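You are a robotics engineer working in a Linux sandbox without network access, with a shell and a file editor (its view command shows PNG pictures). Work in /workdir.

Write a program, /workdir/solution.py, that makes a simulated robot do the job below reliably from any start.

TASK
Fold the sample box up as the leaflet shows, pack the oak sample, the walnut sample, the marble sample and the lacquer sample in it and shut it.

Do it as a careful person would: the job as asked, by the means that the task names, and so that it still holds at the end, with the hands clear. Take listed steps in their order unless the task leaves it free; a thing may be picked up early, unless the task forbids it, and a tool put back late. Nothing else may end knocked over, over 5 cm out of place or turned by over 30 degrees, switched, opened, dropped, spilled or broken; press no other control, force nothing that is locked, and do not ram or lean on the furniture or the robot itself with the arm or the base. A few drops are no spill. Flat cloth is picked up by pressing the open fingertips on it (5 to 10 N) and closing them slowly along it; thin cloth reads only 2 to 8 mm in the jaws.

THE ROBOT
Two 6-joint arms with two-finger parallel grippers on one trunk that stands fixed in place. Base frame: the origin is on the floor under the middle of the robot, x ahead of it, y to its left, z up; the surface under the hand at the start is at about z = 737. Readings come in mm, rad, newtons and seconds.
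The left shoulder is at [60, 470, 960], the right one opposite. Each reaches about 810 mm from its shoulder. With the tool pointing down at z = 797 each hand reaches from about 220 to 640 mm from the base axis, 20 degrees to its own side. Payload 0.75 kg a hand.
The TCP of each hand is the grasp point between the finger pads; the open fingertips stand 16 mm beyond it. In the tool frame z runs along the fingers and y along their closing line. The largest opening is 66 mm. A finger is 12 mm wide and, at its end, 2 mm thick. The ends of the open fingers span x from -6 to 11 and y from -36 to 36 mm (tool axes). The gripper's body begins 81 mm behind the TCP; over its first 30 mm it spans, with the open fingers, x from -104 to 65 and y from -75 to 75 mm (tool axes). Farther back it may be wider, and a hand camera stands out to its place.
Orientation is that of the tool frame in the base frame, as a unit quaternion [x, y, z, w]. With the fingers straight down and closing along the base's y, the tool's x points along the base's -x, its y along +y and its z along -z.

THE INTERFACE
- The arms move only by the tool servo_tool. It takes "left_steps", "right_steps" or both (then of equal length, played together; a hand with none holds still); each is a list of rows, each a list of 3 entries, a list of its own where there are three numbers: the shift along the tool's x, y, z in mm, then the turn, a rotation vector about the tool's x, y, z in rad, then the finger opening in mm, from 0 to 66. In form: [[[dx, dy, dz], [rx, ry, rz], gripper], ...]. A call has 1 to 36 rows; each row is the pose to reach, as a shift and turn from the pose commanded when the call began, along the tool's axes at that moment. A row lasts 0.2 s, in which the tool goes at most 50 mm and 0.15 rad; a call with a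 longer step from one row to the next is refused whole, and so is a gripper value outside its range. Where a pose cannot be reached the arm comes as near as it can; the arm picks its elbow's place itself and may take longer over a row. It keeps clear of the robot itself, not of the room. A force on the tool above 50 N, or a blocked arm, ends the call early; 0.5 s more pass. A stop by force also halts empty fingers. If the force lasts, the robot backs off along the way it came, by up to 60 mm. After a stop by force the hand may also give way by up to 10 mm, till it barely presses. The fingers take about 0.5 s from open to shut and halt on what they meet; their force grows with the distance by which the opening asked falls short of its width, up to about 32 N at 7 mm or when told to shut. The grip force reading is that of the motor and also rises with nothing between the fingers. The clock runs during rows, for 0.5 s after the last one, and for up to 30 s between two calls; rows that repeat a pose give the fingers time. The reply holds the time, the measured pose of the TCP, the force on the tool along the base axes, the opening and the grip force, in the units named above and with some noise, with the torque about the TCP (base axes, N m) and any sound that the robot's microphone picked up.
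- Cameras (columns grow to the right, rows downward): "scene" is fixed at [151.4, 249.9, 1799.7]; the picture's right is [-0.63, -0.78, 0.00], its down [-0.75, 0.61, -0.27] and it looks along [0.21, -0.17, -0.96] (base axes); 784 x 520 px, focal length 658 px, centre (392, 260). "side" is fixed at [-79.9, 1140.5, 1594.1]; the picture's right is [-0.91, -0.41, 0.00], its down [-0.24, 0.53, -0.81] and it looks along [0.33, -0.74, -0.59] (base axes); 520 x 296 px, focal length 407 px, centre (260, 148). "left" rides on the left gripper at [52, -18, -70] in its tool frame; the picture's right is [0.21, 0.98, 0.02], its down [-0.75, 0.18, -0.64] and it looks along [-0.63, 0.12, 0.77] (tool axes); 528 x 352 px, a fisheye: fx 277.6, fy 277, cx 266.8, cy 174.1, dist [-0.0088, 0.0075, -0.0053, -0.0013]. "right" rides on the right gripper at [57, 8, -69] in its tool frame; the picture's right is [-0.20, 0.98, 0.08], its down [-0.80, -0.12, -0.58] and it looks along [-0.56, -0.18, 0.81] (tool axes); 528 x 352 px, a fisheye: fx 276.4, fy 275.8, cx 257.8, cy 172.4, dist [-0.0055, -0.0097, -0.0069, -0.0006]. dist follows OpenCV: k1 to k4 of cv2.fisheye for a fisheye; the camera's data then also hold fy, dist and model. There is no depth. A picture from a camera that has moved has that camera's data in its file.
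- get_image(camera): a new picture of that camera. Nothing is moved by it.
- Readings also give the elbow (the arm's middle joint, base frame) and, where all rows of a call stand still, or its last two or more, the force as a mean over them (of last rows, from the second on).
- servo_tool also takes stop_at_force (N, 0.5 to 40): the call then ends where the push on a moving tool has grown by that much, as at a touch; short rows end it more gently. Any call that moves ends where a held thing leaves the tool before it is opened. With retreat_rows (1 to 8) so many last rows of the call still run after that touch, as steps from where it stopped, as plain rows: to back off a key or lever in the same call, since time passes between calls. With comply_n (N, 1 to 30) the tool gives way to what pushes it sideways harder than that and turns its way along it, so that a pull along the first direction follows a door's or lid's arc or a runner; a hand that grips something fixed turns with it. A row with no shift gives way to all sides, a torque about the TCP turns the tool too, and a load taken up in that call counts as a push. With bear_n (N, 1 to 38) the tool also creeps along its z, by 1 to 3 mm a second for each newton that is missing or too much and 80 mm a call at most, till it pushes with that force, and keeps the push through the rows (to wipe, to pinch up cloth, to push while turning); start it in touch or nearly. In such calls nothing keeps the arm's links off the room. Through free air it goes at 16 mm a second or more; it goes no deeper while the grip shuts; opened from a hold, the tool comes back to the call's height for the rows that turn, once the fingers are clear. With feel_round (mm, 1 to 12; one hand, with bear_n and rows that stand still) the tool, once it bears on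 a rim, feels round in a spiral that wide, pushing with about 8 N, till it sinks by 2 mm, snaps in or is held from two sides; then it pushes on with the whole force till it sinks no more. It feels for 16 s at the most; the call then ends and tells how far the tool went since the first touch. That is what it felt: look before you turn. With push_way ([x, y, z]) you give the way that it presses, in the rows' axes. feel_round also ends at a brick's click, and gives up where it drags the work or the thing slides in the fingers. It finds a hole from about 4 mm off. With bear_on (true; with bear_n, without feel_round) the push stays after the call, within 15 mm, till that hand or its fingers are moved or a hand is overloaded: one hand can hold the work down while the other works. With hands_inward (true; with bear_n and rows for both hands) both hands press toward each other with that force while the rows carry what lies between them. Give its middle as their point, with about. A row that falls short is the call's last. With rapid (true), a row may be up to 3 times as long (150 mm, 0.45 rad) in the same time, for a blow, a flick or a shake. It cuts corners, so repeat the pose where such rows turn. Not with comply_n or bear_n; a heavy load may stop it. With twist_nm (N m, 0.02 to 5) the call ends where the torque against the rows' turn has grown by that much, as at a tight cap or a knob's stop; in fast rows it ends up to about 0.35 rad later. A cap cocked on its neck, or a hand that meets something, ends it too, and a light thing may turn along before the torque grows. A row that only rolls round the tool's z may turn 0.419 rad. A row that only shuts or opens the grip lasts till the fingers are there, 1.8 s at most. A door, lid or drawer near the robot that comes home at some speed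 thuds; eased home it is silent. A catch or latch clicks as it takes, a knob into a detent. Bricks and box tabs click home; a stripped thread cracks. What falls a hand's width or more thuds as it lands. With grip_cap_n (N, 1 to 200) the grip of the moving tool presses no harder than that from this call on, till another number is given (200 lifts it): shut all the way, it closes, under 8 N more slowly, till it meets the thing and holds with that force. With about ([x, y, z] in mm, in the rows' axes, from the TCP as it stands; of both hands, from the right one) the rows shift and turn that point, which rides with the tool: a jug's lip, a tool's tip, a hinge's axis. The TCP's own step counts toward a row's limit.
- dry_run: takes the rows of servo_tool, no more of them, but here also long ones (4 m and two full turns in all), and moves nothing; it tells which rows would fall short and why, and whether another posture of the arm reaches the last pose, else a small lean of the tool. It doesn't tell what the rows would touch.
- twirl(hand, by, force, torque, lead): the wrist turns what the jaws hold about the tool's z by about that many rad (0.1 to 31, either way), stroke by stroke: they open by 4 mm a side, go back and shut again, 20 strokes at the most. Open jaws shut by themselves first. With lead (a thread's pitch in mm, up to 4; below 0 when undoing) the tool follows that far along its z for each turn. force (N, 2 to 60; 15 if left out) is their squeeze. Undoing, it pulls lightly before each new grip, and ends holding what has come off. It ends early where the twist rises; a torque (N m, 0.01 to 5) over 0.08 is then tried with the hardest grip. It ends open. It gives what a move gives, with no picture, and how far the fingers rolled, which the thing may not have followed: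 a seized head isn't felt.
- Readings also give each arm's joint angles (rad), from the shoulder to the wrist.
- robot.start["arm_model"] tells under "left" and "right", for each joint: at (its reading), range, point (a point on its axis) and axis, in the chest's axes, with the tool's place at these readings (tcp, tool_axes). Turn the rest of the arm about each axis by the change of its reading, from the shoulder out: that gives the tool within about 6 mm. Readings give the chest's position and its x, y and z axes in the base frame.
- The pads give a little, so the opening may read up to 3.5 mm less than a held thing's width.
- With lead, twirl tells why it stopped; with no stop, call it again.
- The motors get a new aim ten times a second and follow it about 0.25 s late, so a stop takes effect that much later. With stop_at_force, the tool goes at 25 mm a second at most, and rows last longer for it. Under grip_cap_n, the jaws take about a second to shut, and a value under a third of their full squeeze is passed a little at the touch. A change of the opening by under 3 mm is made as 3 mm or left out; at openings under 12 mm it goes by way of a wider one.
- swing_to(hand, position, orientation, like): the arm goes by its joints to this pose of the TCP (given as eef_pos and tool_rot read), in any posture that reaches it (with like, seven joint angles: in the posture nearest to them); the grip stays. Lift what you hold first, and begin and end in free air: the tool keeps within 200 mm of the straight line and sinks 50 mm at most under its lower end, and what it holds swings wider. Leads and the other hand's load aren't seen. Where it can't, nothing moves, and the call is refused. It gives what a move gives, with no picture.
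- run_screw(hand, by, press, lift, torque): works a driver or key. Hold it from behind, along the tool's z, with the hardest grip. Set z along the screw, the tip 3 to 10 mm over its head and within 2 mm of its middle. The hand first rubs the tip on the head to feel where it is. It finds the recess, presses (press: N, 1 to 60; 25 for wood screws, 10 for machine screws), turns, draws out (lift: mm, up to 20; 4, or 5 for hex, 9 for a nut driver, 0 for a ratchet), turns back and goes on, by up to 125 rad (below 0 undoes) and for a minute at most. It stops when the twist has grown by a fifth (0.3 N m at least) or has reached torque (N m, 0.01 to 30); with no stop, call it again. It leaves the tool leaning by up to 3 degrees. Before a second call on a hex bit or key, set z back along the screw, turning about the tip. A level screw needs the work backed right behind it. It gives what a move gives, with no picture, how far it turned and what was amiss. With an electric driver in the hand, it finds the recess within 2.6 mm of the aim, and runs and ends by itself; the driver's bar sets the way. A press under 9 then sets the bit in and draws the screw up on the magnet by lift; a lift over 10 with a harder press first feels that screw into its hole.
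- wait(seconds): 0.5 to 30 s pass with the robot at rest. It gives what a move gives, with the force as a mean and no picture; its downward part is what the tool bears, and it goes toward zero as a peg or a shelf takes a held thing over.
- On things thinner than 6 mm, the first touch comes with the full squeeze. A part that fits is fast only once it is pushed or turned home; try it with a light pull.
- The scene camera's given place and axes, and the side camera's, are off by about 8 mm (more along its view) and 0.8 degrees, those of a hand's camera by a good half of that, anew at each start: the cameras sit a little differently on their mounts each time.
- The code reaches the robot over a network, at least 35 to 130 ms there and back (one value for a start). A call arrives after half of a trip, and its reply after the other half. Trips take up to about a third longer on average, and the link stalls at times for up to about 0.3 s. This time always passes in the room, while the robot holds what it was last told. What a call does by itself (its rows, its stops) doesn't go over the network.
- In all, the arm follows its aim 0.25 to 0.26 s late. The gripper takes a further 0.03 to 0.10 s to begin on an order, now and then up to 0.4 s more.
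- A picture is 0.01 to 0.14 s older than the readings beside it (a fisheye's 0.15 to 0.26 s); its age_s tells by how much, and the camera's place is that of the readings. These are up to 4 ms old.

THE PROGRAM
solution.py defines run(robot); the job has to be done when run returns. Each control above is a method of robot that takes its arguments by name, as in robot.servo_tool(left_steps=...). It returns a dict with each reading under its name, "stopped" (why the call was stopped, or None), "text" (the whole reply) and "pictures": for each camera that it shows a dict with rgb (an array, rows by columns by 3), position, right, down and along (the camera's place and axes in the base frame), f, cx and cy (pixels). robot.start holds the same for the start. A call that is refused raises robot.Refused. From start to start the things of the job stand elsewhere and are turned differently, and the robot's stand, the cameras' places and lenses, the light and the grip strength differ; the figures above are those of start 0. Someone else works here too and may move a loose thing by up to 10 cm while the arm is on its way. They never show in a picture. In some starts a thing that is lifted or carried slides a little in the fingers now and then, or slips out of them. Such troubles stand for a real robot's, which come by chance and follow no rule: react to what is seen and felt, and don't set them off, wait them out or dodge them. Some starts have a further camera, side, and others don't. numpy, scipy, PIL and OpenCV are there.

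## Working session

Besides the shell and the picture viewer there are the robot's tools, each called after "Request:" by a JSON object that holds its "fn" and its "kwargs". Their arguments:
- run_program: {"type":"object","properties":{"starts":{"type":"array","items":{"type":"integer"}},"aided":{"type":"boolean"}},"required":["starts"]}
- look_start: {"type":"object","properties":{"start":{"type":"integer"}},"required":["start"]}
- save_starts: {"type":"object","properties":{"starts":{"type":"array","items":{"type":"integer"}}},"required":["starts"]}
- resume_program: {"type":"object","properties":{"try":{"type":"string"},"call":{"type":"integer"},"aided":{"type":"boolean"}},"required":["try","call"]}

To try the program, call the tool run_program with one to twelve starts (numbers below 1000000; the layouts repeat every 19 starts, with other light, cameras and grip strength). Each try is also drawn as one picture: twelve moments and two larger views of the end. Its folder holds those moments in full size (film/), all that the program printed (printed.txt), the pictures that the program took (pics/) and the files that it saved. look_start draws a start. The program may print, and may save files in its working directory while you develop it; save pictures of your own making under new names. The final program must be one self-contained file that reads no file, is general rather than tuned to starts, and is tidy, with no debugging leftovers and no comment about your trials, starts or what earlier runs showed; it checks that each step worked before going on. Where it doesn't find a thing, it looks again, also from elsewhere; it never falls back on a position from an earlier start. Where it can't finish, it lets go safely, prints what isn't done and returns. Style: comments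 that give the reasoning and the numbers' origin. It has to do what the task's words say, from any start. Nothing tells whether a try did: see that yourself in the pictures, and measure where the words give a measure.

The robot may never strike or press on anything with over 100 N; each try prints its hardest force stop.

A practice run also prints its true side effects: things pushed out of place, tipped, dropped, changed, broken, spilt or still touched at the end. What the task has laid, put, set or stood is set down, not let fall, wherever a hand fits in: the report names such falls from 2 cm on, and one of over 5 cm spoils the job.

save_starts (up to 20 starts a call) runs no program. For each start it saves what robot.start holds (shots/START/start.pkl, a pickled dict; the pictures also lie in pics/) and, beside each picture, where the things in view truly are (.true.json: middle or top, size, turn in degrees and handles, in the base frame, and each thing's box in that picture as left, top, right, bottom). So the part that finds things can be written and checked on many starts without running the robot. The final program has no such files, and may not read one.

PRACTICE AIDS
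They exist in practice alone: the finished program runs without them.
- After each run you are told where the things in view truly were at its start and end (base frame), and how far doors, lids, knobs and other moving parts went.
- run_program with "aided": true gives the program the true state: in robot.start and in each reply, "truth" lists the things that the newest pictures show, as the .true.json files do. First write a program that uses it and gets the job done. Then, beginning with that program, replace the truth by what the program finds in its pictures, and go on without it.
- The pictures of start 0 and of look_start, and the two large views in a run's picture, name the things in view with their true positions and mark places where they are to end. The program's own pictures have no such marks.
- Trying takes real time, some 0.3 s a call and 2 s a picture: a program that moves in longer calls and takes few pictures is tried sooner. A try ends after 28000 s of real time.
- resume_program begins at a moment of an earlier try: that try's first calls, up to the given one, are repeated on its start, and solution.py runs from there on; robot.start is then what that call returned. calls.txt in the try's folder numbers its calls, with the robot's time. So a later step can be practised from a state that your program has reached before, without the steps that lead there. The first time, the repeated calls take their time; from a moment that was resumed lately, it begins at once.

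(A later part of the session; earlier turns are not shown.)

Request:
{"fn": "run_program", "kwargs": {"starts": [2000,2001,2002,2003,2004,2005,2006,2007,2008,2009]}}

```text
start 2000: the program ran to its end; ended at 1973 s after 892 calls; force stops 0; side effects: none; picture: runs/130_start2000/film.png
truly, at the start (base frame, mm): sample box middle [304.0, 249.0, 746.0], turned 48.0 degrees; oak sample middle [579.0, 3.0, 753.0], turned 156.0 degrees; sample box inside top [303.0, 250.0, 748.0], turned 48.0 degrees; walnut sample middle [547.0, -100.0, 753.0], turned -81.0 degrees; marble sample middle [604.0, 117.0, 753.0], turned -145.0 degrees; lacquer sample middle [442.0, -23.0, 753.0], turned 88.0 degrees; sample box right side middle [381.0, 336.0, 746.0], turned to 0.0 degrees (shut 90.0, open 0.0); sample box right front ear middle [465.0, 261.0, 746.0], turned to -0.0 degrees (shut 90.0, open 0.0); sample box front wall middle [387.0, 176.0, 746.0], turned to -0.0 degrees (shut 90.0, open 0.0); sample box left front ear middle [311.0, 88.0, 746.0], turned to -0.0 degrees (shut 90.0, open 0.0); sample box wall top middle [407.0, 157.0, 746.0], turned to -0.0 degrees (shut 90.0, open 0.0); sample box inner wall middle [427.0, 140.0, 746.0], turned to 0.0 degrees (shut 90.0, open 0.0); sample box right back ear middle [298.0, 409.0, 746.0], turned to 0.0 degrees (shut 90.0, open 0.0); sample box back wall middle [221.0, 323.0, 746.0], turned to -0.0 degrees (shut 90.0, open 0.0); sample box left side middle [227.0, 163.0, 746.0], turned to 0.0 degrees (shut 90.0, open 0.0); leaflet middle [492.0, 554.0, 877.0], turned -49.0 degrees
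truly, at the end (base frame, mm): sample box middle [402.0, -11.0, 746.0], turned 9.0 degrees; oak sample middle [632.0, -49.0, 753.0], turned 123.0 degrees; sample box inside top [401.0, -9.0, 748.0], turned 9.0 degrees; walnut sample middle [552.0, -220.0, 753.0], turned -64.0 degrees; marble sample middle [609.0, 176.0, 753.0], turned -118.0 degrees; lacquer sample middle [609.0, -149.0, 753.0], turned 120.0 degrees; sample box lid flap middle [362.0, 242.0, 886.0], turned to 66.0 degrees (shut 90.0, open 0.0); sample box left lid wing middle [288.0, 158.0, 837.0], turned to 91.8 degrees (shut 90.0, open 0.0); sample box lid middle [372.0, 180.0, 820.0], turned to -0.6 degrees (shut 90.0, open 0.0); sample box right lid wing middle [459.0, 185.0, 837.0], turned to 89.4 degrees (shut 90.0, open 0.0); leaflet middle [492.0, 554.0, 877.0], turned -49.0 degrees; sample box left front ear middle [353.0, -103.0, 770.0], turned to 89.6 degrees (shut 90.0, open 0.0); sample box wall top middle [415.0, -93.0, 794.0], turned to 90.1 degrees (shut 90.0, open 0.0); sample box back wall middle [385.0, 94.0, 760.0], turned to 35.2 degrees (shut 90.0, open 0.0); sample box front wall middle [415.0, -97.0, 770.0], turned to 89.4 degrees (shut 90.0, open 0.0); sample box inner wall middle [414.0, -90.0, 771.0], turned to 89.1 degrees (shut 90.0, open 0.0)
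truly, parts that move: sample box right side turns from 90 (shut) to 0 (open) degrees: 0 at the start, 0 to 132.1 on the way, 89.6 at the end; sample box right front ear turns from 90 (shut) to 0 (open) degrees: -0 at the start, -0.2 to 146.2 on the way, 89.6 at the end; sample box front wall turns from 90 (shut) to 0 (open) degrees: -0 at the start, -0.1 to 91.8 on the way, 89.4 at the end; sample box left front ear turns from 90 (shut) to 0 (open) degrees: -0 at the start, -0.2 to 142.2 on the way, 89.6 at the end; sample box wall top turns from 90 (shut) to 0 (open) degrees: -0 at the start, -0 to 94 on the way, 90.1 at the end; sample box inner wall turns from 90 (shut) to 0 (open) degrees: 0 at the start, -1.1 to 108.9 on the way, 89.1 at the end; sample box right back ear turns from 90 (shut) to 0 (open) degrees: 0 at the start, 0 to 157.1 on the way, 93.2 at the end; sample box back wall turns from 90 (shut) to 0 (open) degrees: -0 at the start, -0.1 to 37.9 on the way, 35.2 at the end
Could not pack the oak sample: no hand reaches to push the oak sample.
Not done: pack the oak sample; pack the walnut sample; pack the marble sample; pack the lacquer sample; shut the box

start 2001: the program ran to its end; ended at 1767 s after 775 calls; force stops 0; side effects: none; picture: runs/130_start2001/film.png
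truly, at the start (base frame, mm): sample box middle [345.0, 307.0, 740.0], turned 17.0 degrees; oak sample middle [500.0, 26.0, 748.0], turned -1.0 degrees; sample box inside top [344.0, 308.0, 742.0], turned 17.0 degrees; walnut sample middle [383.0, -49.0, 748.0], turned -178.0 degrees; marble sample middle [270.0, -27.0, 748.0], turned 157.0 degrees; lacquer sample middle [477.0, -122.0, 748.0], turned 107.0 degrees; sample box right side middle [455.0, 341.0, 740.0], turned to 0.0 degrees (shut 90.0, open 0.0); leaflet middle [648.0, 406.0, 871.0], turned -76.0 degrees; sample box right front ear middle [488.0, 233.0, 740.0], turned to -0.0 degrees (shut 90.0, open 0.0); sample box right back ear middle [422.0, 446.0, 740.0], turned to 0.0 degrees (shut 90.0, open 0.0); sample box front wall middle [377.0, 201.0, 740.0], turned to -0.0 degrees (shut 90.0, open 0.0); sample box back wall middle [312.0, 413.0, 740.0], turned to -0.0 degrees (shut 90.0, open 0.0); sample box wall top middle [385.0, 175.0, 740.0], turned to -0.0 degrees (shut 90.0, open 0.0); sample box inner wall middle [393.0, 149.0, 740.0], turned to 0.0 degrees (shut 90.0, open 0.0); sample box left side middle [234.0, 273.0, 740.0], turned to 0.0 degrees (shut 90.0, open 0.0); sample box right lid wing middle [381.0, 547.0, 740.0], turned to 0.0 degrees (shut 90.0, open 0.0)
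truly, at the end (base frame, mm): sample box middle [390.0, -28.0, 740.0], turned 1.0 degrees; oak sample middle [422.0, 18.0, 751.0], turned 1.0 degrees; sample box inside top [390.0, -27.0, 742.0], turned 1.0 degrees; walnut sample middle [357.0, 9.0, 751.0], turned -179.0 degrees; marble sample middle [423.0, -53.0, 751.0], turned -176.0 degrees; lacquer sample middle [360.0, -61.0, 751.0], turned -180.0 degrees; sample box left front ear middle [329.0, -113.0, 765.0], turned to 89.6 degrees (shut 90.0, open 0.0); sample box wall top middle [392.0, -112.0, 788.0], turned to 89.0 degrees (shut 90.0, open 0.0); sample box front wall middle [392.0, -115.0, 764.0], turned to 89.4 degrees (shut 90.0, open 0.0); sample box inner wall middle [392.0, -108.0, 765.0], turned to 90.2 degrees (shut 90.0, open 0.0); sample box lid flap middle [392.0, -104.0, 767.0], turned to 86.6 degrees (shut 90.0, open 0.0); sample box right front ear middle [454.0, -110.0, 765.0], turned to 89.6 degrees (shut 90.0, open 0.0); leaflet middle [648.0, 406.0, 871.0], turned -76.0 degrees; sample box left back ear middle [324.0, 54.0, 764.0], turned to 89.4 degrees (shut 90.0, open 0.0); sample box back wall middle [388.0, 59.0, 764.0], turned to 87.4 degrees (shut 90.0, open 0.0); sample box left side middle [298.0, -30.0, 764.0], turned to 89.6 degrees (shut 90.0, open 0.0)
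truly, parts that move: sample box right side turns from 90 (shut) to 0 (open) degrees: 0 at the start, 0 to 134.3 on the way, 89.6 at the end; sample box right front ear turns from 90 (shut) to 0 (open) degrees: -0 at the start, -0.4 to 145.7 on the way, 89.6 at the end; sample box right back ear turns from 90 (shut) to 0 (open) degrees: 0 at the start, -0.5 to 159 on the way, 89.4 at the end; sample box front wall turns from 90 (shut) to 0 (open) degrees: -0 at the start, -0.1 to 90.9 on the way, 89.4 at the end; sample box back wall turns from 90 (shut) to 0 (open) degrees: -0 at the start, -1.6 to 90.6 on the way, 87.4 at the end; sample box wall top turns from 90 (shut) to 0 (open) degrees: -0 at the start, -0 to 93.9 on the way, 89 at the end; sample box inner wall turns from 90 (shut) to 0 (open) degrees: 0 at the start, -0.3 to 123.5 on the way, 90.2 at the end; sample box left side turns from 90 (shut) to 0 (open) degrees: 0 at the start, 0 to 136 on the way, 89.6 at the end

start 2002: the program ran to its end; ended at 1745 s after 758 calls; force stops 0; side effects: none; picture: runs/130_start2002/film.png
truly, at the start (base frame, mm): sample box middle [379.0, 164.0, 734.0], turned 13.0 degrees; oak sample middle [431.0, -102.0, 741.0], turned 3.0 degrees; sample box inside top [379.0, 166.0, 735.0], turned 13.0 degrees; walnut sample middle [492.0, -225.0, 741.0], turned -179.0 degrees; marble sample middle [391.0, -264.0, 741.0], turned -126.0 degrees; lacquer sample middle [316.0, -112.0, 741.0], turned 12.0 degrees; sample box left side middle [266.0, 139.0, 734.0], turned to 0.0 degrees (shut 90.0, open 0.0); sample box left front ear middle [291.0, 29.0, 734.0], turned to -0.0 degrees (shut 90.0, open 0.0); sample box inner wall middle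 [415.0, 3.0, 734.0], turned to 0.0 degrees (shut 90.0, open 0.0); sample box front wall middle [403.0, 56.0, 734.0], turned to -0.0 degrees (shut 90.0, open 0.0); sample box wall top middle [409.0, 29.0, 734.0], turned to -0.0 degrees (shut 90.0, open 0.0); sample box left back ear middle [242.0, 246.0, 734.0], turned to 0.0 degrees (shut 90.0, open 0.0); sample box back wall middle [355.0, 272.0, 734.0], turned to -0.0 degrees (shut 90.0, open 0.0); sample box right side middle [492.0, 190.0, 734.0], turned to 0.0 degrees (shut 90.0, open 0.0); sample box right front ear middle [516.0, 80.0, 734.0], turned to -0.0 degrees (shut 90.0, open 0.0); sample box left lid wing middle [228.0, 355.0, 734.0], turned to 0.0 degrees (shut 90.0, open 0.0)
truly, at the end (base frame, mm): sample box middle [400.0, -37.0, 734.0], turned 1.0 degrees; oak sample middle [433.0, 3.0, 744.0], turned 1.0 degrees; sample box inside top [400.0, -35.0, 735.0], turned 1.0 degrees; walnut sample middle [368.0, 1.0, 744.0], turned 180.0 degrees; marble sample middle [433.0, -69.0, 744.0], turned 1.0 degrees; lacquer sample middle [368.0, -73.0, 744.0], turned 1.0 degrees; sample box wall top middle [401.0, -120.0, 782.0], turned to 89.3 degrees (shut 90.0, open 0.0); sample box left front ear middle [339.0, -121.0, 758.0], turned to 89.6 degrees (shut 90.0, open 0.0); sample box front wall middle [401.0, -124.0, 758.0], turned to 89.4 degrees (shut 90.0, open 0.0); sample box inner wall middle [401.0, -117.0, 758.0], turned to 89.8 degrees (shut 90.0, open 0.0); sample box lid flap middle [401.0, -112.0, 761.0], turned to 86.8 degrees (shut 90.0, open 0.0); sample box right front ear middle [464.0, -119.0, 758.0], turned to 89.6 degrees (shut 90.0, open 0.0); sample box left back ear middle [334.0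, 46.0, 758.0], turned to 89.4 degrees (shut 90.0, open 0.0); sample box back wall middle [399.0, 51.0, 758.0], turned to 87.4 degrees (shut 90.0, open 0.0); sample box left side middle [309.0, -38.0, 758.0], turned to 89.6 degrees (shut 90.0, open 0.0); sample box left lid wing middle [314.0, -34.0, 763.0], turned to 92.4 degrees (shut 90.0, open 0.0)
truly, parts that move: sample box left side turns from 90 (shut) to 0 (open) degrees: 0 at the start, 0 to 136 on the way, 89.6 at the end; sample box left front ear turns from 90 (shut) to 0 (open) degrees: -0 at the start, -3.2 to 142 on the way, 89.6 at the end; sample box inner wall turns from 90 (shut) to 0 (open) degrees: 0 at the start, -0.3 to 123.9 on the way, 89.8 at the end; sample box front wall turns from 90 (shut) to 0 (open) degrees: -0 at the start, -0.1 to 90.9 on the way, 89.4 at the end; sample box wall top turns from 90 (shut) to 0 (open) degrees: -0 at the start, -0.1 to 94 on the way, 89.3 at the end; sample box left back ear turns from 90 (shut) to 0 (open) degrees: 0 at the start, -3.2 to 153.9 on the way, 89.4 at the end; sample box back wall turns from 90 (shut) to 0 (open) degrees: -0 at the start, -1.6 to 90.6 on the way, 87.4 at the end; sample box right side turns from 90 (shut) to 0 (open) degrees: 0 at the start, 0 to 135.6 on the way, 89.6 at the end

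start 2003: the program ran to its end; ended at 1830 s after 798 calls; force stops 0; side effects: none; picture: runs/130_start2003/film.png
truly, at the start (base frame, mm): sample box middle [374.0, 224.0, 732.0], turned 8.0 degrees; oak sample middle [386.0, -147.0, 739.0], turned 111.0 degrees; sample box inside top [374.0, 226.0, 733.0], turned 8.0 degrees; walnut sample middle [297.0, -45.0, 739.0], turned -160.0 degrees; marble sample middle [510.0, -135.0, 739.0], turned -128.0 degrees; lacquer sample middle [313.0, -211.0, 739.0], turned 168.0 degrees; sample box left front ear middle [275.0, 97.0, 732.0], turned to -0.0 degrees (shut 90.0, open 0.0); sample box front wall middle [389.0, 114.0, 732.0], turned to -0.0 degrees (shut 90.0, open 0.0); sample box wall top middle [393.0, 87.0, 732.0], turned to -0.0 degrees (shut 90.0, open 0.0); sample box left side middle [260.0, 208.0, 732.0], turned to 0.0 degrees (shut 90.0, open 0.0); sample box inner wall middle [397.0, 60.0, 732.0], turned to 0.0 degrees (shut 90.0, open 0.0); sample box right front ear middle [504.0, 128.0, 732.0], turned to -0.0 degrees (shut 90.0, open 0.0); sample box right side middle [489.0, 240.0, 732.0], turned to 0.0 degrees (shut 90.0, open 0.0); sample box left back ear middle [245.0, 317.0, 732.0], turned to 0.0 degrees (shut 90.0, open 0.0); sample box back wall middle [359.0, 334.0, 732.0], turned to -0.0 degrees (shut 90.0, open 0.0); sample box right back ear middle [473.0, 349.0, 732.0], turned to 0.0 degrees (shut 90.0, open 0.0)
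truly, at the end (base frame, mm): sample box middle [400.0, -28.0, 732.0], turned 1.0 degrees; oak sample middle [433.0, 13.0, 742.0], turned -177.0 degrees; sample box inside top [400.0, -26.0, 733.0], turned 1.0 degrees; walnut sample middle [366.0, 10.0, 742.0], turned -178.0 degrees; marble sample middle [435.0, -63.0, 742.0], turned 2.0 degrees; lacquer sample middle [368.0, -63.0, 742.0], turned -180.0 degrees; sample box left front ear middle [340.0, -113.0, 756.0], turned to 89.6 degrees (shut 90.0, open 0.0); sample box wall top middle [402.0, -112.0, 780.0], turned to 89.1 degrees (shut 90.0, open 0.0); sample box front wall middle [402.0, -115.0, 756.0], turned to 89.4 degrees (shut 90.0, open 0.0); sample box inner wall middle [402.0, -108.0, 756.0], turned to 90.1 degrees (shut 90.0, open 0.0); sample box lid flap middle [402.0, -103.0, 760.0], turned to 86.9 degrees (shut 90.0, open 0.0); sample box right front ear middle [464.0, -110.0, 756.0], turned to 89.6 degrees (shut 90.0, open 0.0); sample box left back ear middle [333.0, 54.0, 756.0], turned to 89.4 degrees (shut 90.0, open 0.0); sample box back wall middle [398.0, 60.0, 756.0], turned to 87.4 degrees (shut 90.0, open 0.0); sample box left side middle [308.0, -31.0, 756.0], turned to 89.6 degrees (shut 90.0, open 0.0); sample box left lid wing middle [314.0, -26.0, 761.0], turned to 93.2 degrees (shut 90.0, open 0.0)
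truly, parts that move: sample box left front ear turns from 90 (shut) to 0 (open) degrees: -0 at the start, -2.8 to 144.1 on the way, 89.6 at the end; sample box front wall turns from 90 (shut) to 0 (open) degrees: -0 at the start, -0.1 to 91.9 on the way, 89.4 at the end; sample box wall top turns from 90 (shut) to 0 (open) degrees: -0 at the start, -0.2 to 93.9 on the way, 89.1 at the end; sample box left side turns from 90 (shut) to 0 (open) degrees: 0 at the start, 0 to 135.8 on the way, 89.6 at the end; sample box inner wall turns from 90 (shut) to 0 (open) degrees: 0 at the start, -0.3 to 123.1 on the way, 90.1 at the end; sample box right front ear turns from 90 (shut) to 0 (open) degrees: -0 at the start, -2.5 to 148.9 on the way, 89.6 at the end; sample box right side turns from 90 (shut) to 0 (open) degrees: 0 at the start, 0 to 135.7 on the way, 89.6 at the end; sample box left back ear turns from 90 (shut) to 0 (open) degrees: 0 at the start, -2.7 to 154.7 on the way, 89.4 at the end

start 2004: the program ran to its end; ended at 2010 s after 849 calls; force stops 0; side effects: none; picture: runs/130_start2004/film.png
truly, at the start (base frame, mm): sample box middle [412.0, 219.0, 739.0], turned -13.0 degrees; oak sample middle [319.0, -197.0, 746.0], turned 74.0 degrees; sample box inside top [413.0, 221.0, 741.0], turned -13.0 degrees; walnut sample middle [614.0, -166.0, 746.0], turned 9.0 degrees; marble sample middle [310.0, -34.0, 746.0], turned -129.0 degrees; lacquer sample middle [447.0, -78.0, 746.0], turned -33.0 degrees; sample box left front ear middle [274.0, 136.0, 739.0], turned to -0.0 degrees (shut 90.0, open 0.0); sample box left side middle [300.0, 245.0, 739.0], turned to 0.0 degrees (shut 90.0, open 0.0); sample box front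 wall middle [387.0, 111.0, 739.0], turned to -0.0 degrees (shut 90.0, open 0.0); sample box wall top middle [381.0, 84.0, 739.0], turned to -0.0 degrees (shut 90.0, open 0.0); sample box inner wall middle [375.0, 58.0, 739.0], turned to 0.0 degrees (shut 90.0, open 0.0); sample box left back ear middle [325.0, 353.0, 739.0], turned to 0.0 degrees (shut 90.0, open 0.0); sample box back wall middle [438.0, 327.0, 739.0], turned to -0.0 degrees (shut 90.0, open 0.0); sample box right front ear middle [499.0, 83.0, 739.0], turned to -0.0 degrees (shut 90.0, open 0.0); sample box right side middle [525.0, 192.0, 739.0], turned to 0.0 degrees (shut 90.0, open 0.0); sample box right back ear middle [550.0, 300.0, 739.0], turned to 0.0 degrees (shut 90.0, open 0.0)
truly, at the end (base frame, mm): sample box middle [393.0, -25.0, 739.0], turned 0.0 degrees; oak sample middle [426.0, 19.0, 749.0], turned 1.0 degrees; sample box inside top [393.0, -23.0, 741.0], turned 0.0 degrees; walnut sample middle [359.0, 16.0, 749.0], turned 2.0 degrees; marble sample middle [361.0, -56.0, 749.0], turned -1.0 degrees; lacquer sample middle [426.0, -54.0, 749.0], turned 2.0 degrees; sample box wall top middle [394.0, -108.0, 787.0], turned to 89.2 degrees (shut 90.0, open 0.0); sample box left front ear middle [331.0, -109.0, 764.0], turned to 89.6 degrees (shut 90.0, open 0.0); sample box front wall middle [394.0, -112.0, 763.0], turned to 89.4 degrees (shut 90.0, open 0.0); sample box inner wall middle [394.0, -105.0, 764.0], turned to 89.9 degrees (shut 90.0, open 0.0); sample box lid flap middle [394.0, -100.0, 767.0], turned to 86.9 degrees (shut 90.0, open 0.0); sample box right front ear middle [456.0, -108.0, 763.0], turned to 89.6 degrees (shut 90.0, open 0.0); sample box left back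 ear middle [328.0, 58.0, 763.0], turned to 89.4 degrees (shut 90.0, open 0.0); sample box back wall middle [393.0, 63.0, 763.0], turned to 87.4 degrees (shut 90.0, open 0.0); sample box left side middle [301.0, -25.0, 763.0], turned to 89.2 degrees (shut 90.0, open 0.0); sample box left lid wing middle [307.0, -21.0, 768.0], turned to 91.6 degrees (shut 90.0, open 0.0)
truly, parts that move: sample box left front ear turns from 90 (shut) to 0 (open) degrees: -0 at the start, -3.7 to 143.4 on the way, 89.6 at the end; sample box left side turns from 90 (shut) to 0 (open) degrees: 0 at the start, 0 to 136.3 on the way, 89.2 at the end; sample box front wall turns from 90 (shut) to 0 (open) degrees: -0 at the start, -0.1 to 91.1 on the way, 89.4 at the end; sample box wall top turns from 90 (shut) to 0 (open) degrees: -0 at the start, -0.1 to 93.9 on the way, 89.2 at the end; sample box inner wall turns from 90 (shut) to 0 (open) degrees: 0 at the start, -0.3 to 123.6 on the way, 89.9 at the end; sample box left back ear turns from 90 (shut) to 0 (open) degrees: 0 at the start, -3.7 to 151.7 on the way, 89.4 at the end; sample box back wall turns from 90 (shut) to 0 (open) degrees: -0 at the start, -2.1 to 90.6 on the way, 87.4 at the end; sample box right front ear turns from 90 (shut) to 0 (open) degrees: -0 at the start, -1.9 to 146.5 on the way, 89.6 at the end

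start 2005: the program ran to its end; ended at 2552 s after 1144 calls; force stops 0; side effects: none; picture: runs/130_start2005/film.png
truly, at the start (base frame, mm): sample box middle [321.0, 123.0, 738.0], turned 24.0 degrees; oak sample middle [632.0, -154.0, 745.0], turned 67.0 degrees; sample box inside top [321.0, 124.0, 740.0], turned 24.0 degrees; walnut sample middle [515.0, 144.0, 745.0], turned -55.0 degrees; marble sample middle [453.0, -104.0, 745.0], turned -92.0 degrees; lacquer sample middle [536.0, -8.0, 745.0], turned 119.0 degrees; sample box inner wall middle [389.0, -28.0, 738.0], turned to 0.0 degrees (shut 90.0, open 0.0); sample box wall top middle [378.0, -3.0, 738.0], turned to -0.0 degrees (shut 90.0, open 0.0); sample box left front ear middle [262.0, -27.0, 738.0], turned to -0.0 degrees (shut 90.0, open 0.0); sample box front wall middle [367.0, 22.0, 738.0], turned to -0.0 degrees (shut 90.0, open 0.0); sample box right side middle [427.0, 170.0, 738.0], turned to 0.0 degrees (shut 90.0, open 0.0); sample box right back ear middle [381.0, 271.0, 738.0], turned to 0.0 degrees (shut 90.0, open 0.0); sample box back wall middle [276.0, 224.0, 738.0], turned to -0.0 degrees (shut 90.0, open 0.0); sample box right front ear middle [473.0, 68.0, 738.0], turned to -0.0 degrees (shut 90.0, open 0.0); sample box right lid wing middle [327.0, 366.0, 738.0], turned to 0.0 degrees (shut 90.0, open 0.0); sample box lid middle [232.0, 320.0, 738.0], turned to 0.0 degrees (shut 90.0, open 0.0)
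truly, at the end (base frame, mm): sample box middle [393.0, -27.0, 738.0], turned 0.0 degrees; oak sample middle [425.0, 13.0, 748.0], turned 178.0 degrees; sample box inside top [393.0, -25.0, 740.0], turned 0.0 degrees; walnut sample middle [357.0, 18.0, 748.0], turned 0.0 degrees; marble sample middle [355.0, -52.0, 748.0], turned -1.0 degrees; lacquer sample middle [422.0, -55.0, 748.0], turned 178.0 degrees; leaflet middle [585.0, 408.0, 869.0], turned -50.0 degrees; sample box wall top middle [392.0, -111.0, 786.0], turned to 90.3 degrees (shut 90.0, open 0.0); sample box left front ear middle [330.0, -110.0, 762.0], turned to 89.6 degrees (shut 90.0, open 0.0); sample box front wall middle [392.0, -114.0, 762.0], turned to 89.4 degrees (shut 90.0, open 0.0); sample box inner wall middle [392.0, -107.0, 762.0], turned to 88.9 degrees (shut 90.0, open 0.0); sample box lid flap middle [392.0, -102.0, 766.0], turned to 86.8 degrees (shut 90.0, open 0.0); sample box right front ear middle [455.0, -111.0, 763.0], turned to 89.6 degrees (shut 90.0, open 0.0); sample box left back ear middle [328.0, 57.0, 762.0], turned to 89.4 degrees (shut 90.0, open 0.0); sample box back wall middle [393.0, 61.0, 762.0], turned to 87.4 degrees (shut 90.0, open 0.0); sample box left side middle [301.0, -27.0, 762.0], turned to 89.6 degrees (shut 90.0, open 0.0)
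truly, parts that move: sample box inner wall turns from 90 (shut) to 0 (open) degrees: 0 at the start, -0.4 to 123.6 on the way, 88.9 at the end; sample box wall top turns from 90 (shut) to 0 (open) degrees: -0 at the start, -0.1 to 93.9 on the way, 90.3 at the end; sample box left front ear turns from 90 (shut) to 0 (open) degrees: -0 at the start, -1.1 to 143.7 on the way, 89.6 at the end; sample box front wall turns from 90 (shut) to 0 (open) degrees: -0 at the start, -0.1 to 93.9 on the way, 89.4 at the end; sample box right side turns from 90 (shut) to 0 (open) degrees: 0 at the start, 0 to 135.3 on the way, 89.2 at the end; sample box right back ear turns from 90 (shut) to 0 (open) degrees: 0 at the start, -2 to 157.4 on the way, 89.4 at the end; sample box back wall turns from 90 (shut) to 0 (open) degrees: -0 at the start, -0.6 to 90.6 on the way, 87.4 at the end; sample box right front ear turns from 90 (shut) to 0 (open) degrees: -0 at the start, -2 to 145.6 on the way, 89.6 at the end

start 2006: the program ran to its end; ended at 1975 s after 915 calls; force stops 1, the hardest at 63 N; side effects: none; picture: runs/130_start2006/film.png
truly, at the start (base frame, mm): sample box middle [403.0, 100.0, 733.0], turned 20.0 degrees; oak sample middle [577.0, -250.0, 740.0], turned 61.0 degrees; sample box inside top [402.0, 101.0, 735.0], turned 20.0 degrees; walnut sample middle [507.0, -172.0, 740.0], turned -176.0 degrees; marble sample middle [467.0, -295.0, 740.0], turned 35.0 degrees; lacquer sample middle [331.0, -172.0, 740.0], turned -84.0 degrees; sample box left side middle [294.0, 61.0, 733.0], turned to 0.0 degrees (shut 90.0, open 0.0); sample box left front ear middle [332.0, -45.0, 733.0], turned to -0.0 degrees (shut 90.0, open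 0.0); sample box left back ear middle [257.0, 165.0, 733.0], turned to 0.0 degrees (shut 90.0, open 0.0); sample box front wall middle [440.0, -5.0, 733.0], turned to -0.0 degrees (shut 90.0, open 0.0); sample box wall top middle [449.0, -30.0, 733.0], turned to -0.0 degrees (shut 90.0, open 0.0); sample box back wall middle [366.0, 204.0, 733.0], turned to -0.0 degrees (shut 90.0, open 0.0); sample box inner wall middle [458.0, -56.0, 733.0], turned to -0.0 degrees (shut 90.0, open 0.0); sample box left lid wing middle [230.0, 271.0, 733.0], turned to 0.0 degrees (shut 90.0, open 0.0); sample box right side middle [512.0, 139.0, 733.0], turned to 0.0 degrees (shut 90.0, open 0.0); sample box right front ear middle [549.0, 33.0, 733.0], turned to -0.0 degrees (shut 90.0, open 0.0)
truly, at the end (base frame, mm): sample box middle [399.0, -60.0, 733.0], turned 0.0 degrees; oak sample middle [433.0, -22.0, 743.0], turned 1.0 degrees; sample box inside top [399.0, -58.0, 735.0], turned 0.0 degrees; walnut sample middle [367.0, -18.0, 743.0], turned -180.0 degrees; marble sample middle [367.0, -92.0, 743.0], turned -180.0 degrees; lacquer sample middle [432.0, -91.0, 743.0], turned 1.0 degrees; sample box wall top middle [399.0, -143.0, 781.0], turned to 89.4 degrees (shut 90.0, open 0.0); sample box left front ear middle [336.0, -143.0, 757.0], turned to 89.6 degrees (shut 90.0, open 0.0); sample box front wall middle [399.0, -147.0, 757.0], turned to 89.4 degrees (shut 90.0, open 0.0); sample box inner wall middle [399.0, -139.0, 758.0], turned to 89.8 degrees (shut 90.0, open 0.0); sample box lid flap middle [399.0, -135.0, 760.0], turned to 86.4 degrees (shut 90.0, open 0.0); sample box right front ear middle [461.0, -143.0, 757.0], turned to 89.6 degrees (shut 90.0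, open 0.0); sample box left side middle [308.0, -59.0, 757.0], turned to 89.6 degrees (shut 90.0, open 0.0); sample box left lid wing middle [313.0, -55.0, 762.0], turned to 92.3 degrees (shut 90.0, open 0.0); sample box lid middle [399.0, -53.0, 780.0], turned to 93.3 degrees (shut 90.0, open 0.0); sample box left back ear middle [335.0, 24.0, 757.0], turned to 89.4 degrees (shut 90.0, open 0.0)
truly, parts that move: sample box left side turns from 90 (shut) to 0 (open) degrees: 0 at the start, 0 to 137.4 on the way, 89.6 at the end; sample box left front ear turns from 90 (shut) to 0 (open) degrees: -0 at the start, -5.9 to 141.7 on the way, 89.6 at the end; sample box left back ear turns from 90 (shut) to 0 (open) degrees: 0 at the start, -5.9 to 154.9 on the way, 89.4 at the end; sample box front wall turns from 90 (shut) to 0 (open) degrees: -0 at the start, -0.1 to 93.9 on the way, 89.4 at the end; sample box wall top turns from 90 (shut) to 0 (open) degrees: -0 at the start, -0 to 93.9 on the way, 89.4 at the end; sample box back wall turns from 90 (shut) to 0 (open) degrees: -0 at the start, -1.8 to 90.6 on the way, 87.4 at the end; sample box inner wall turns from 90 (shut) to 0 (open) degrees: -0 at the start, -0.3 to 123.7 on the way, 89.8 at the end; sample box left lid wing turns from 90 (shut) to 0 (open) degrees: 0 at the start, 0 to 156.3 on the way, 92.3 at the end

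start 2007: the program ran to its end; ended at 1775 s after 803 calls; force stops 0; side effects: none; picture: runs/130_start2007/film.png
truly, at the start (base frame, mm): sample box middle [275.0, 244.0, 739.0], turned 43.0 degrees; oak sample middle [517.0, 18.0, 746.0], turned -51.0 degrees; sample box inside top [274.0, 245.0, 740.0], turned 43.0 degrees; walnut sample middle [426.0, 23.0, 746.0], turned -90.0 degrees; marble sample middle [566.0, 128.0, 746.0], turned -27.0 degrees; lacquer sample middle [546.0, 226.0, 746.0], turned -101.0 degrees; sample box right side middle [360.0, 323.0, 739.0], turned to 0.0 degrees (shut 90.0, open 0.0); sample box right front ear middle [437.0, 241.0, 739.0], turned to -0.0 degrees (shut 90.0, open 0.0); sample box left front ear middle [268.0, 83.0, 739.0], turned to -0.0 degrees (shut 90.0, open 0.0); sample box right back ear middle [284.0, 403.0, 739.0], turned to 0.0 degrees (shut 90.0, open 0.0); sample box inner wall middle [388.0, 123.0, 739.0], turned to 0.0 degrees (shut 90.0, open 0.0); sample box front wall middle [351.0, 163.0, 739.0], turned to -0.0 degrees (shut 90.0, open 0.0); sample box wall top middle [370.0, 143.0, 739.0], turned to -0.0 degrees (shut 90.0, open 0.0); sample box back wall middle [200.0, 324.0, 739.0], turned to -0.0 degrees (shut 90.0, open 0.0); leaflet middle [486.0, 574.0, 870.0], turned -42.0 degrees; sample box right lid wing middle [202.0, 476.0, 739.0], turned to 0.0 degrees (shut 90.0, open 0.0)
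truly, at the end (base frame, mm): sample box middle [430.0, 33.0, 739.0], turned 18.0 degrees; oak sample middle [598.0, -193.0, 746.0], turned -62.0 degrees; sample box inside top [429.0, 34.0, 741.0], turned 18.0 degrees; walnut sample middle [638.0, -102.0, 746.0], turned -55.0 degrees; marble sample middle [690.0, -182.0, 746.0], turned -67.0 degrees; lacquer sample middle [691.0, -182.0, 764.0], turned 114.0 degrees; sample box lid flap middle [329.0, 334.0, 739.0], turned to 0.0 degrees (shut 90.0, open 0.0); sample box lid middle [361.0, 238.0, 739.0], turned to 0.0 degrees (shut 90.0, open 0.0); sample box left lid wing middle [260.0, 207.0, 739.0], turned to 0.0 degrees (shut 90.0, open 0.0); leaflet middle [486.0, 574.0, 870.0], turned -42.0 degrees; sample box right lid wing middle [460.0, 274.0, 739.0], turned to 0.0 degrees (shut 90.0, open 0.0); sample box back wall middle [395.0, 138.0, 739.0], turned to -0.0 degrees (shut 90.0, open 0.0); sample box left back ear middle [338.0, 88.0, 767.0], turned to 92.8 degrees (shut 90.0, open 0.0); sample box right back ear middle [470.0, 132.0, 767.0], turned to 93.2 degrees (shut 90.0, open 0.0); sample box left front ear middle [393.0, -69.0, 768.0], turned to 86.8 degrees (shut 90.0, open 0.0); sample box inner wall middle [482.0, -123.0, 745.0], turned to 2.0 degrees (shut 90.0, open 0.0)
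truly, parts that move: sample box right side turns from 90 (shut) to 0 (open) degrees: 0 at the start, 0 to 134.2 on the way, 79.5 at the end; sample box right front ear turns from 90 (shut) to 0 (open) degrees: -0 at the start, -3.9 to 155.5 on the way, 92.8 at the end; sample box left front ear turns from 90 (shut) to 0 (open) degrees: -0 at the start, -1 to 145.2 on the way, 86.8 at the end; sample box right back ear turns from 90 (shut) to 0 (open) degrees: 0 at the start, -0.1 to 155.7 on the way, 93.2 at the end; sample box inner wall turns from 90 (shut) to 0 (open) degrees: 0 at the start, -0.4 to 15 on the way, 2 at the end; sample box front wall turns from 90 (shut) to 0 (open) degrees: -0 at the start, -0.1 to 0.5 on the way, -0 at the end; sample box wall top turns from 90 (shut) to 0 (open) degrees: -0 at the start, -0.1 to 26.9 on the way, 10.2 at the end; sample box back wall turns from 90 (shut) to 0 (open) degrees: -0 at the start, -0.8 to 0.8 on the way, -0 at the end
Could not fold and lock the front wall: no hand reaches to fold the front wall.
Not done: fold and lock the front wall; raise the back wall; fold the right wing; fold the left wing; fold the flap; pack the oak sample; pack the walnut sample; pack the marble sample; pack the lacquer sample; shut the box

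start 2008: the program ran to its end; ended at 2185 s after 934 calls; force stops 0; side effects: none; picture: runs/130_start2008/film.png
truly, at the start (base frame, mm): sample box middle [481.0, 33.0, 735.0], turned 7.0 degrees; oak sample middle [460.0, -227.0, 742.0], turned -83.0 degrees; sample box inside top [480.0, 34.0, 736.0], turned 7.0 degrees; walnut sample middle [374.0, -199.0, 742.0], turned 96.0 degrees; marble sample middle [605.0, -162.0, 742.0], turned -25.0 degrees; lacquer sample middle [304.0, -123.0, 742.0], turned -31.0 degrees; sample box left side middle [366.0, 19.0, 735.0], turned to -0.0 degrees (shut 90.0, open 0.0); sample box left back ear middle [353.0, 128.0, 735.0], turned to 0.0 degrees (shut 90.0, open 0.0); sample box inner wall middle [500.0, -131.0, 735.0], turned to -0.0 degrees (shut 90.0, open 0.0); sample box left front ear middle [379.0, -93.0, 735.0], turned to -0.0 degrees (shut 90.0, open 0.0); sample box wall top middle [497.0, -105.0, 735.0], turned to -0.0 degrees (shut 90.0, open 0.0); sample box back wall middle [467.0, 143.0, 735.0], turned to 0.0 degrees (shut 90.0, open 0.0); sample box left lid wing middle [350.0, 238.0, 735.0], turned to 0.0 degrees (shut 90.0, open 0.0); sample box front wall middle [494.0, -77.0, 735.0], turned to -0.0 degrees (shut 90.0, open 0.0); sample box lid middle [455.0, 247.0, 735.0], turned to 0.0 degrees (shut 90.0, open 0.0); sample box right front ear middle [609.0, -65.0, 735.0], turned to 0.0 degrees (shut 90.0, open 0.0)
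truly, at the end (base frame, mm): sample box middle [387.0, -42.0, 735.0], turned -2.0 degrees; oak sample middle [424.0, -2.0, 745.0], turned -3.0 degrees; sample box inside top [387.0, -40.0, 736.0], turned -2.0 degrees; walnut sample middle [356.0, -1.0, 745.0], turned 179.0 degrees; marble sample middle [353.0, -69.0, 745.0], turned 0.0 degrees; lacquer sample middle [420.0, -73.0, 745.0], turned -3.0 degrees; sample box wall top middle [384.0, -125.0, 783.0], turned to 92.5 degrees (shut 90.0, open 0.0); sample box left front ear middle [322.0, -124.0, 759.0], turned to 89.6 degrees (shut 90.0, open 0.0); sample box front wall middle [384.0, -129.0, 759.0], turned to 89.4 degrees (shut 90.0, open 0.0); sample box inner wall middle [385.0, -121.0, 759.0], turned to 86.6 degrees (shut 90.0, open 0.0); sample box lid flap middle [385.0, -117.0, 763.0], turned to 86.8 degrees (shut 90.0, open 0.0); sample box right front ear middle [447.0, -127.0, 759.0], turned to 89.6 degrees (shut 90.0, open 0.0); sample box left back ear middle [324.0, 43.0, 759.0], turned to 89.4 degrees (shut 90.0, open 0.0); sample box left side middle [295.0, -39.0, 759.0], turned to 89.6 degrees (shut 90.0, open 0.0); sample box left lid wing middle [301.0, -35.0, 764.0], turned to 92.3 degrees (shut 90.0, open 0.0); sample box back wall middle [389.0, 46.0, 759.0], turned to 87.4 degrees (shut 90.0, open 0.0)
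truly, parts that move: sample box left side turns from 90 (shut) to 0 (open) degrees: -0 at the start, -0 to 135 on the way, 89.6 at the end; sample box left back ear turns from 90 (shut) to 0 (open) degrees: 0 at the start, -1.5 to 153.7 on the way, 89.4 at the end; sample box inner wall turns from 90 (shut) to 0 (open) degrees: -0 at the start, -0.3 to 108.3 on the way, 86.6 at the end; sample box left front ear turns from 90 (shut) to 0 (open) degrees: -0 at the start, -1.5 to 143.5 on the way, 89.6 at the end; sample box wall top turns from 90 (shut) to 0 (open) degrees: -0 at the start, -0.1 to 98.4 on the way, 92.5 at the end; sample box back wall turns from 90 (shut) to 0 (open) degrees: 0 at the start, -1.8 to 90.6 on the way, 87.4 at the end; sample box left lid wing turns from 90 (shut) to 0 (open) degrees: 0 at the start, 0 to 155.5 on the way, 92.3 at the end; sample box front wall turns from 90 (shut) to 0 (open) degrees: -0 at the start, -0.1 to 92.9 on the way, 89.4 at the end

start 2009: the program ran to its end; ended at 1985 s after 892 calls; force stops 0; side effects: none; picture: runs/130_start2009/film.png
truly, at the start (base frame, mm): sample box middle [399.0, 244.0, 738.0], turned 7.0 degrees; oak sample middle [419.0, -22.0, 746.0], turned 65.0 degrees; sample box inside top [399.0, 246.0, 740.0], turned 7.0 degrees; walnut sample middle [294.0, -173.0, 746.0], turned -64.0 degrees; marble sample middle [284.0, -67.0, 746.0], turned 9.0 degrees; lacquer sample middle [429.0, -147.0, 746.0], turned 76.0 degrees; sample box left front ear middle [299.0, 118.0, 738.0], turned to -0.0 degrees (shut 90.0, open 0.0); sample box left side middle [285.0, 230.0, 738.0], turned to 0.0 degrees (shut 90.0, open 0.0); sample box front wall middle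 [413.0, 134.0, 738.0], turned to -0.0 degrees (shut 90.0, open 0.0); sample box wall top middle [417.0, 107.0, 738.0], turned to -0.0 degrees (shut 90.0, open 0.0); sample box inner wall middle [420.0, 80.0, 738.0], turned to 0.0 degrees (shut 90.0, open 0.0); sample box left back ear middle [271.0, 339.0, 738.0], turned to 0.0 degrees (shut 90.0, open 0.0); sample box right front ear middle [528.0, 147.0, 738.0], turned to -0.0 degrees (shut 90.0, open 0.0); sample box back wall middle [385.0, 354.0, 738.0], turned to -0.0 degrees (shut 90.0, open 0.0); sample box right side middle [514.0, 259.0, 738.0], turned to 0.0 degrees (shut 90.0, open 0.0); sample box right back ear middle [500.0, 368.0, 738.0], turned to 0.0 degrees (shut 90.0, open 0.0)
truly, at the end (base frame, mm): sample box middle [391.0, -30.0, 738.0], turned 1.0 degrees; oak sample middle [425.0, 10.0, 749.0], turned -179.0 degrees; sample box inside top [391.0, -29.0, 740.0], turned 1.0 degrees; walnut sample middle [358.0, 9.0, 749.0], turned 1.0 degrees; marble sample middle [356.0, -65.0, 749.0], turned 0.0 degrees; lacquer sample middle [424.0, -66.0, 749.0], turned -180.0 degrees; sample box wall top middle [392.0, -114.0, 786.0], turned to 90.9 degrees (shut 90.0, open 0.0); sample box left front ear middle [329.0, -115.0, 762.0], turned to 89.6 degrees (shut 90.0, open 0.0); sample box front wall middle [392.0, -117.0, 762.0], turned to 89.4 degrees (shut 90.0, open 0.0); sample box inner wall middle [392.0, -110.0, 762.0], turned to 88.2 degrees (shut 90.0, open 0.0); sample box lid flap middle [392.0, -106.0, 766.0], turned to 86.9 degrees (shut 90.0, open 0.0); sample box right front ear middle [454.0, -113.0, 762.0], turned to 89.6 degrees (shut 90.0, open 0.0); sample box left back ear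 middle [325.0, 52.0, 762.0], turned to 89.4 degrees (shut 90.0, open 0.0); sample box back wall middle [390.0, 57.0, 762.0], turned to 87.4 degrees (shut 90.0, open 0.0); sample box left side middle [299.0, -31.0, 762.0], turned to 89.6 degrees (shut 90.0, open 0.0); sample box left lid wing middle [304.0, -27.0, 767.0], turned to 91.9 degrees (shut 90.0, open 0.0)
truly, parts that move: sample box left front ear turns from 90 (shut) to 0 (open) degrees: -0 at the start, -0.7 to 142.4 on the way, 89.6 at the end; sample box left side turns from 90 (shut) to 0 (open) degrees: 0 at the start, 0 to 134.2 on the way, 89.6 at the end; sample box front wall turns from 90 (shut) to 0 (open) degrees: -0 at the start, -0.1 to 90.6 on the way, 89.4 at the end; sample box wall top turns from 90 (shut) to 0 (open) degrees: -0 at the start, -0.1 to 94.1 on the way, 90.9 at the end; sample box inner wall turns from 90 (shut) to 0 (open) degrees: 0 at the start, -1 to 107.5 on the way, 88.2 at the end; sample box left back ear turns from 90 (shut) to 0 (open) degrees: 0 at the start, -0.2 to 152.6 on the way, 89.4 at the end; sample box right front ear turns from 90 (shut) to 0 (open) degrees: -0 at the start, -1.3 to 146.2 on the way, 89.6 at the end; sample box back wall turns from 90 (shut) to 0 (open) degrees: -0 at the start, -2.3 to 90.6 on the way, 87.4 at the end
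```

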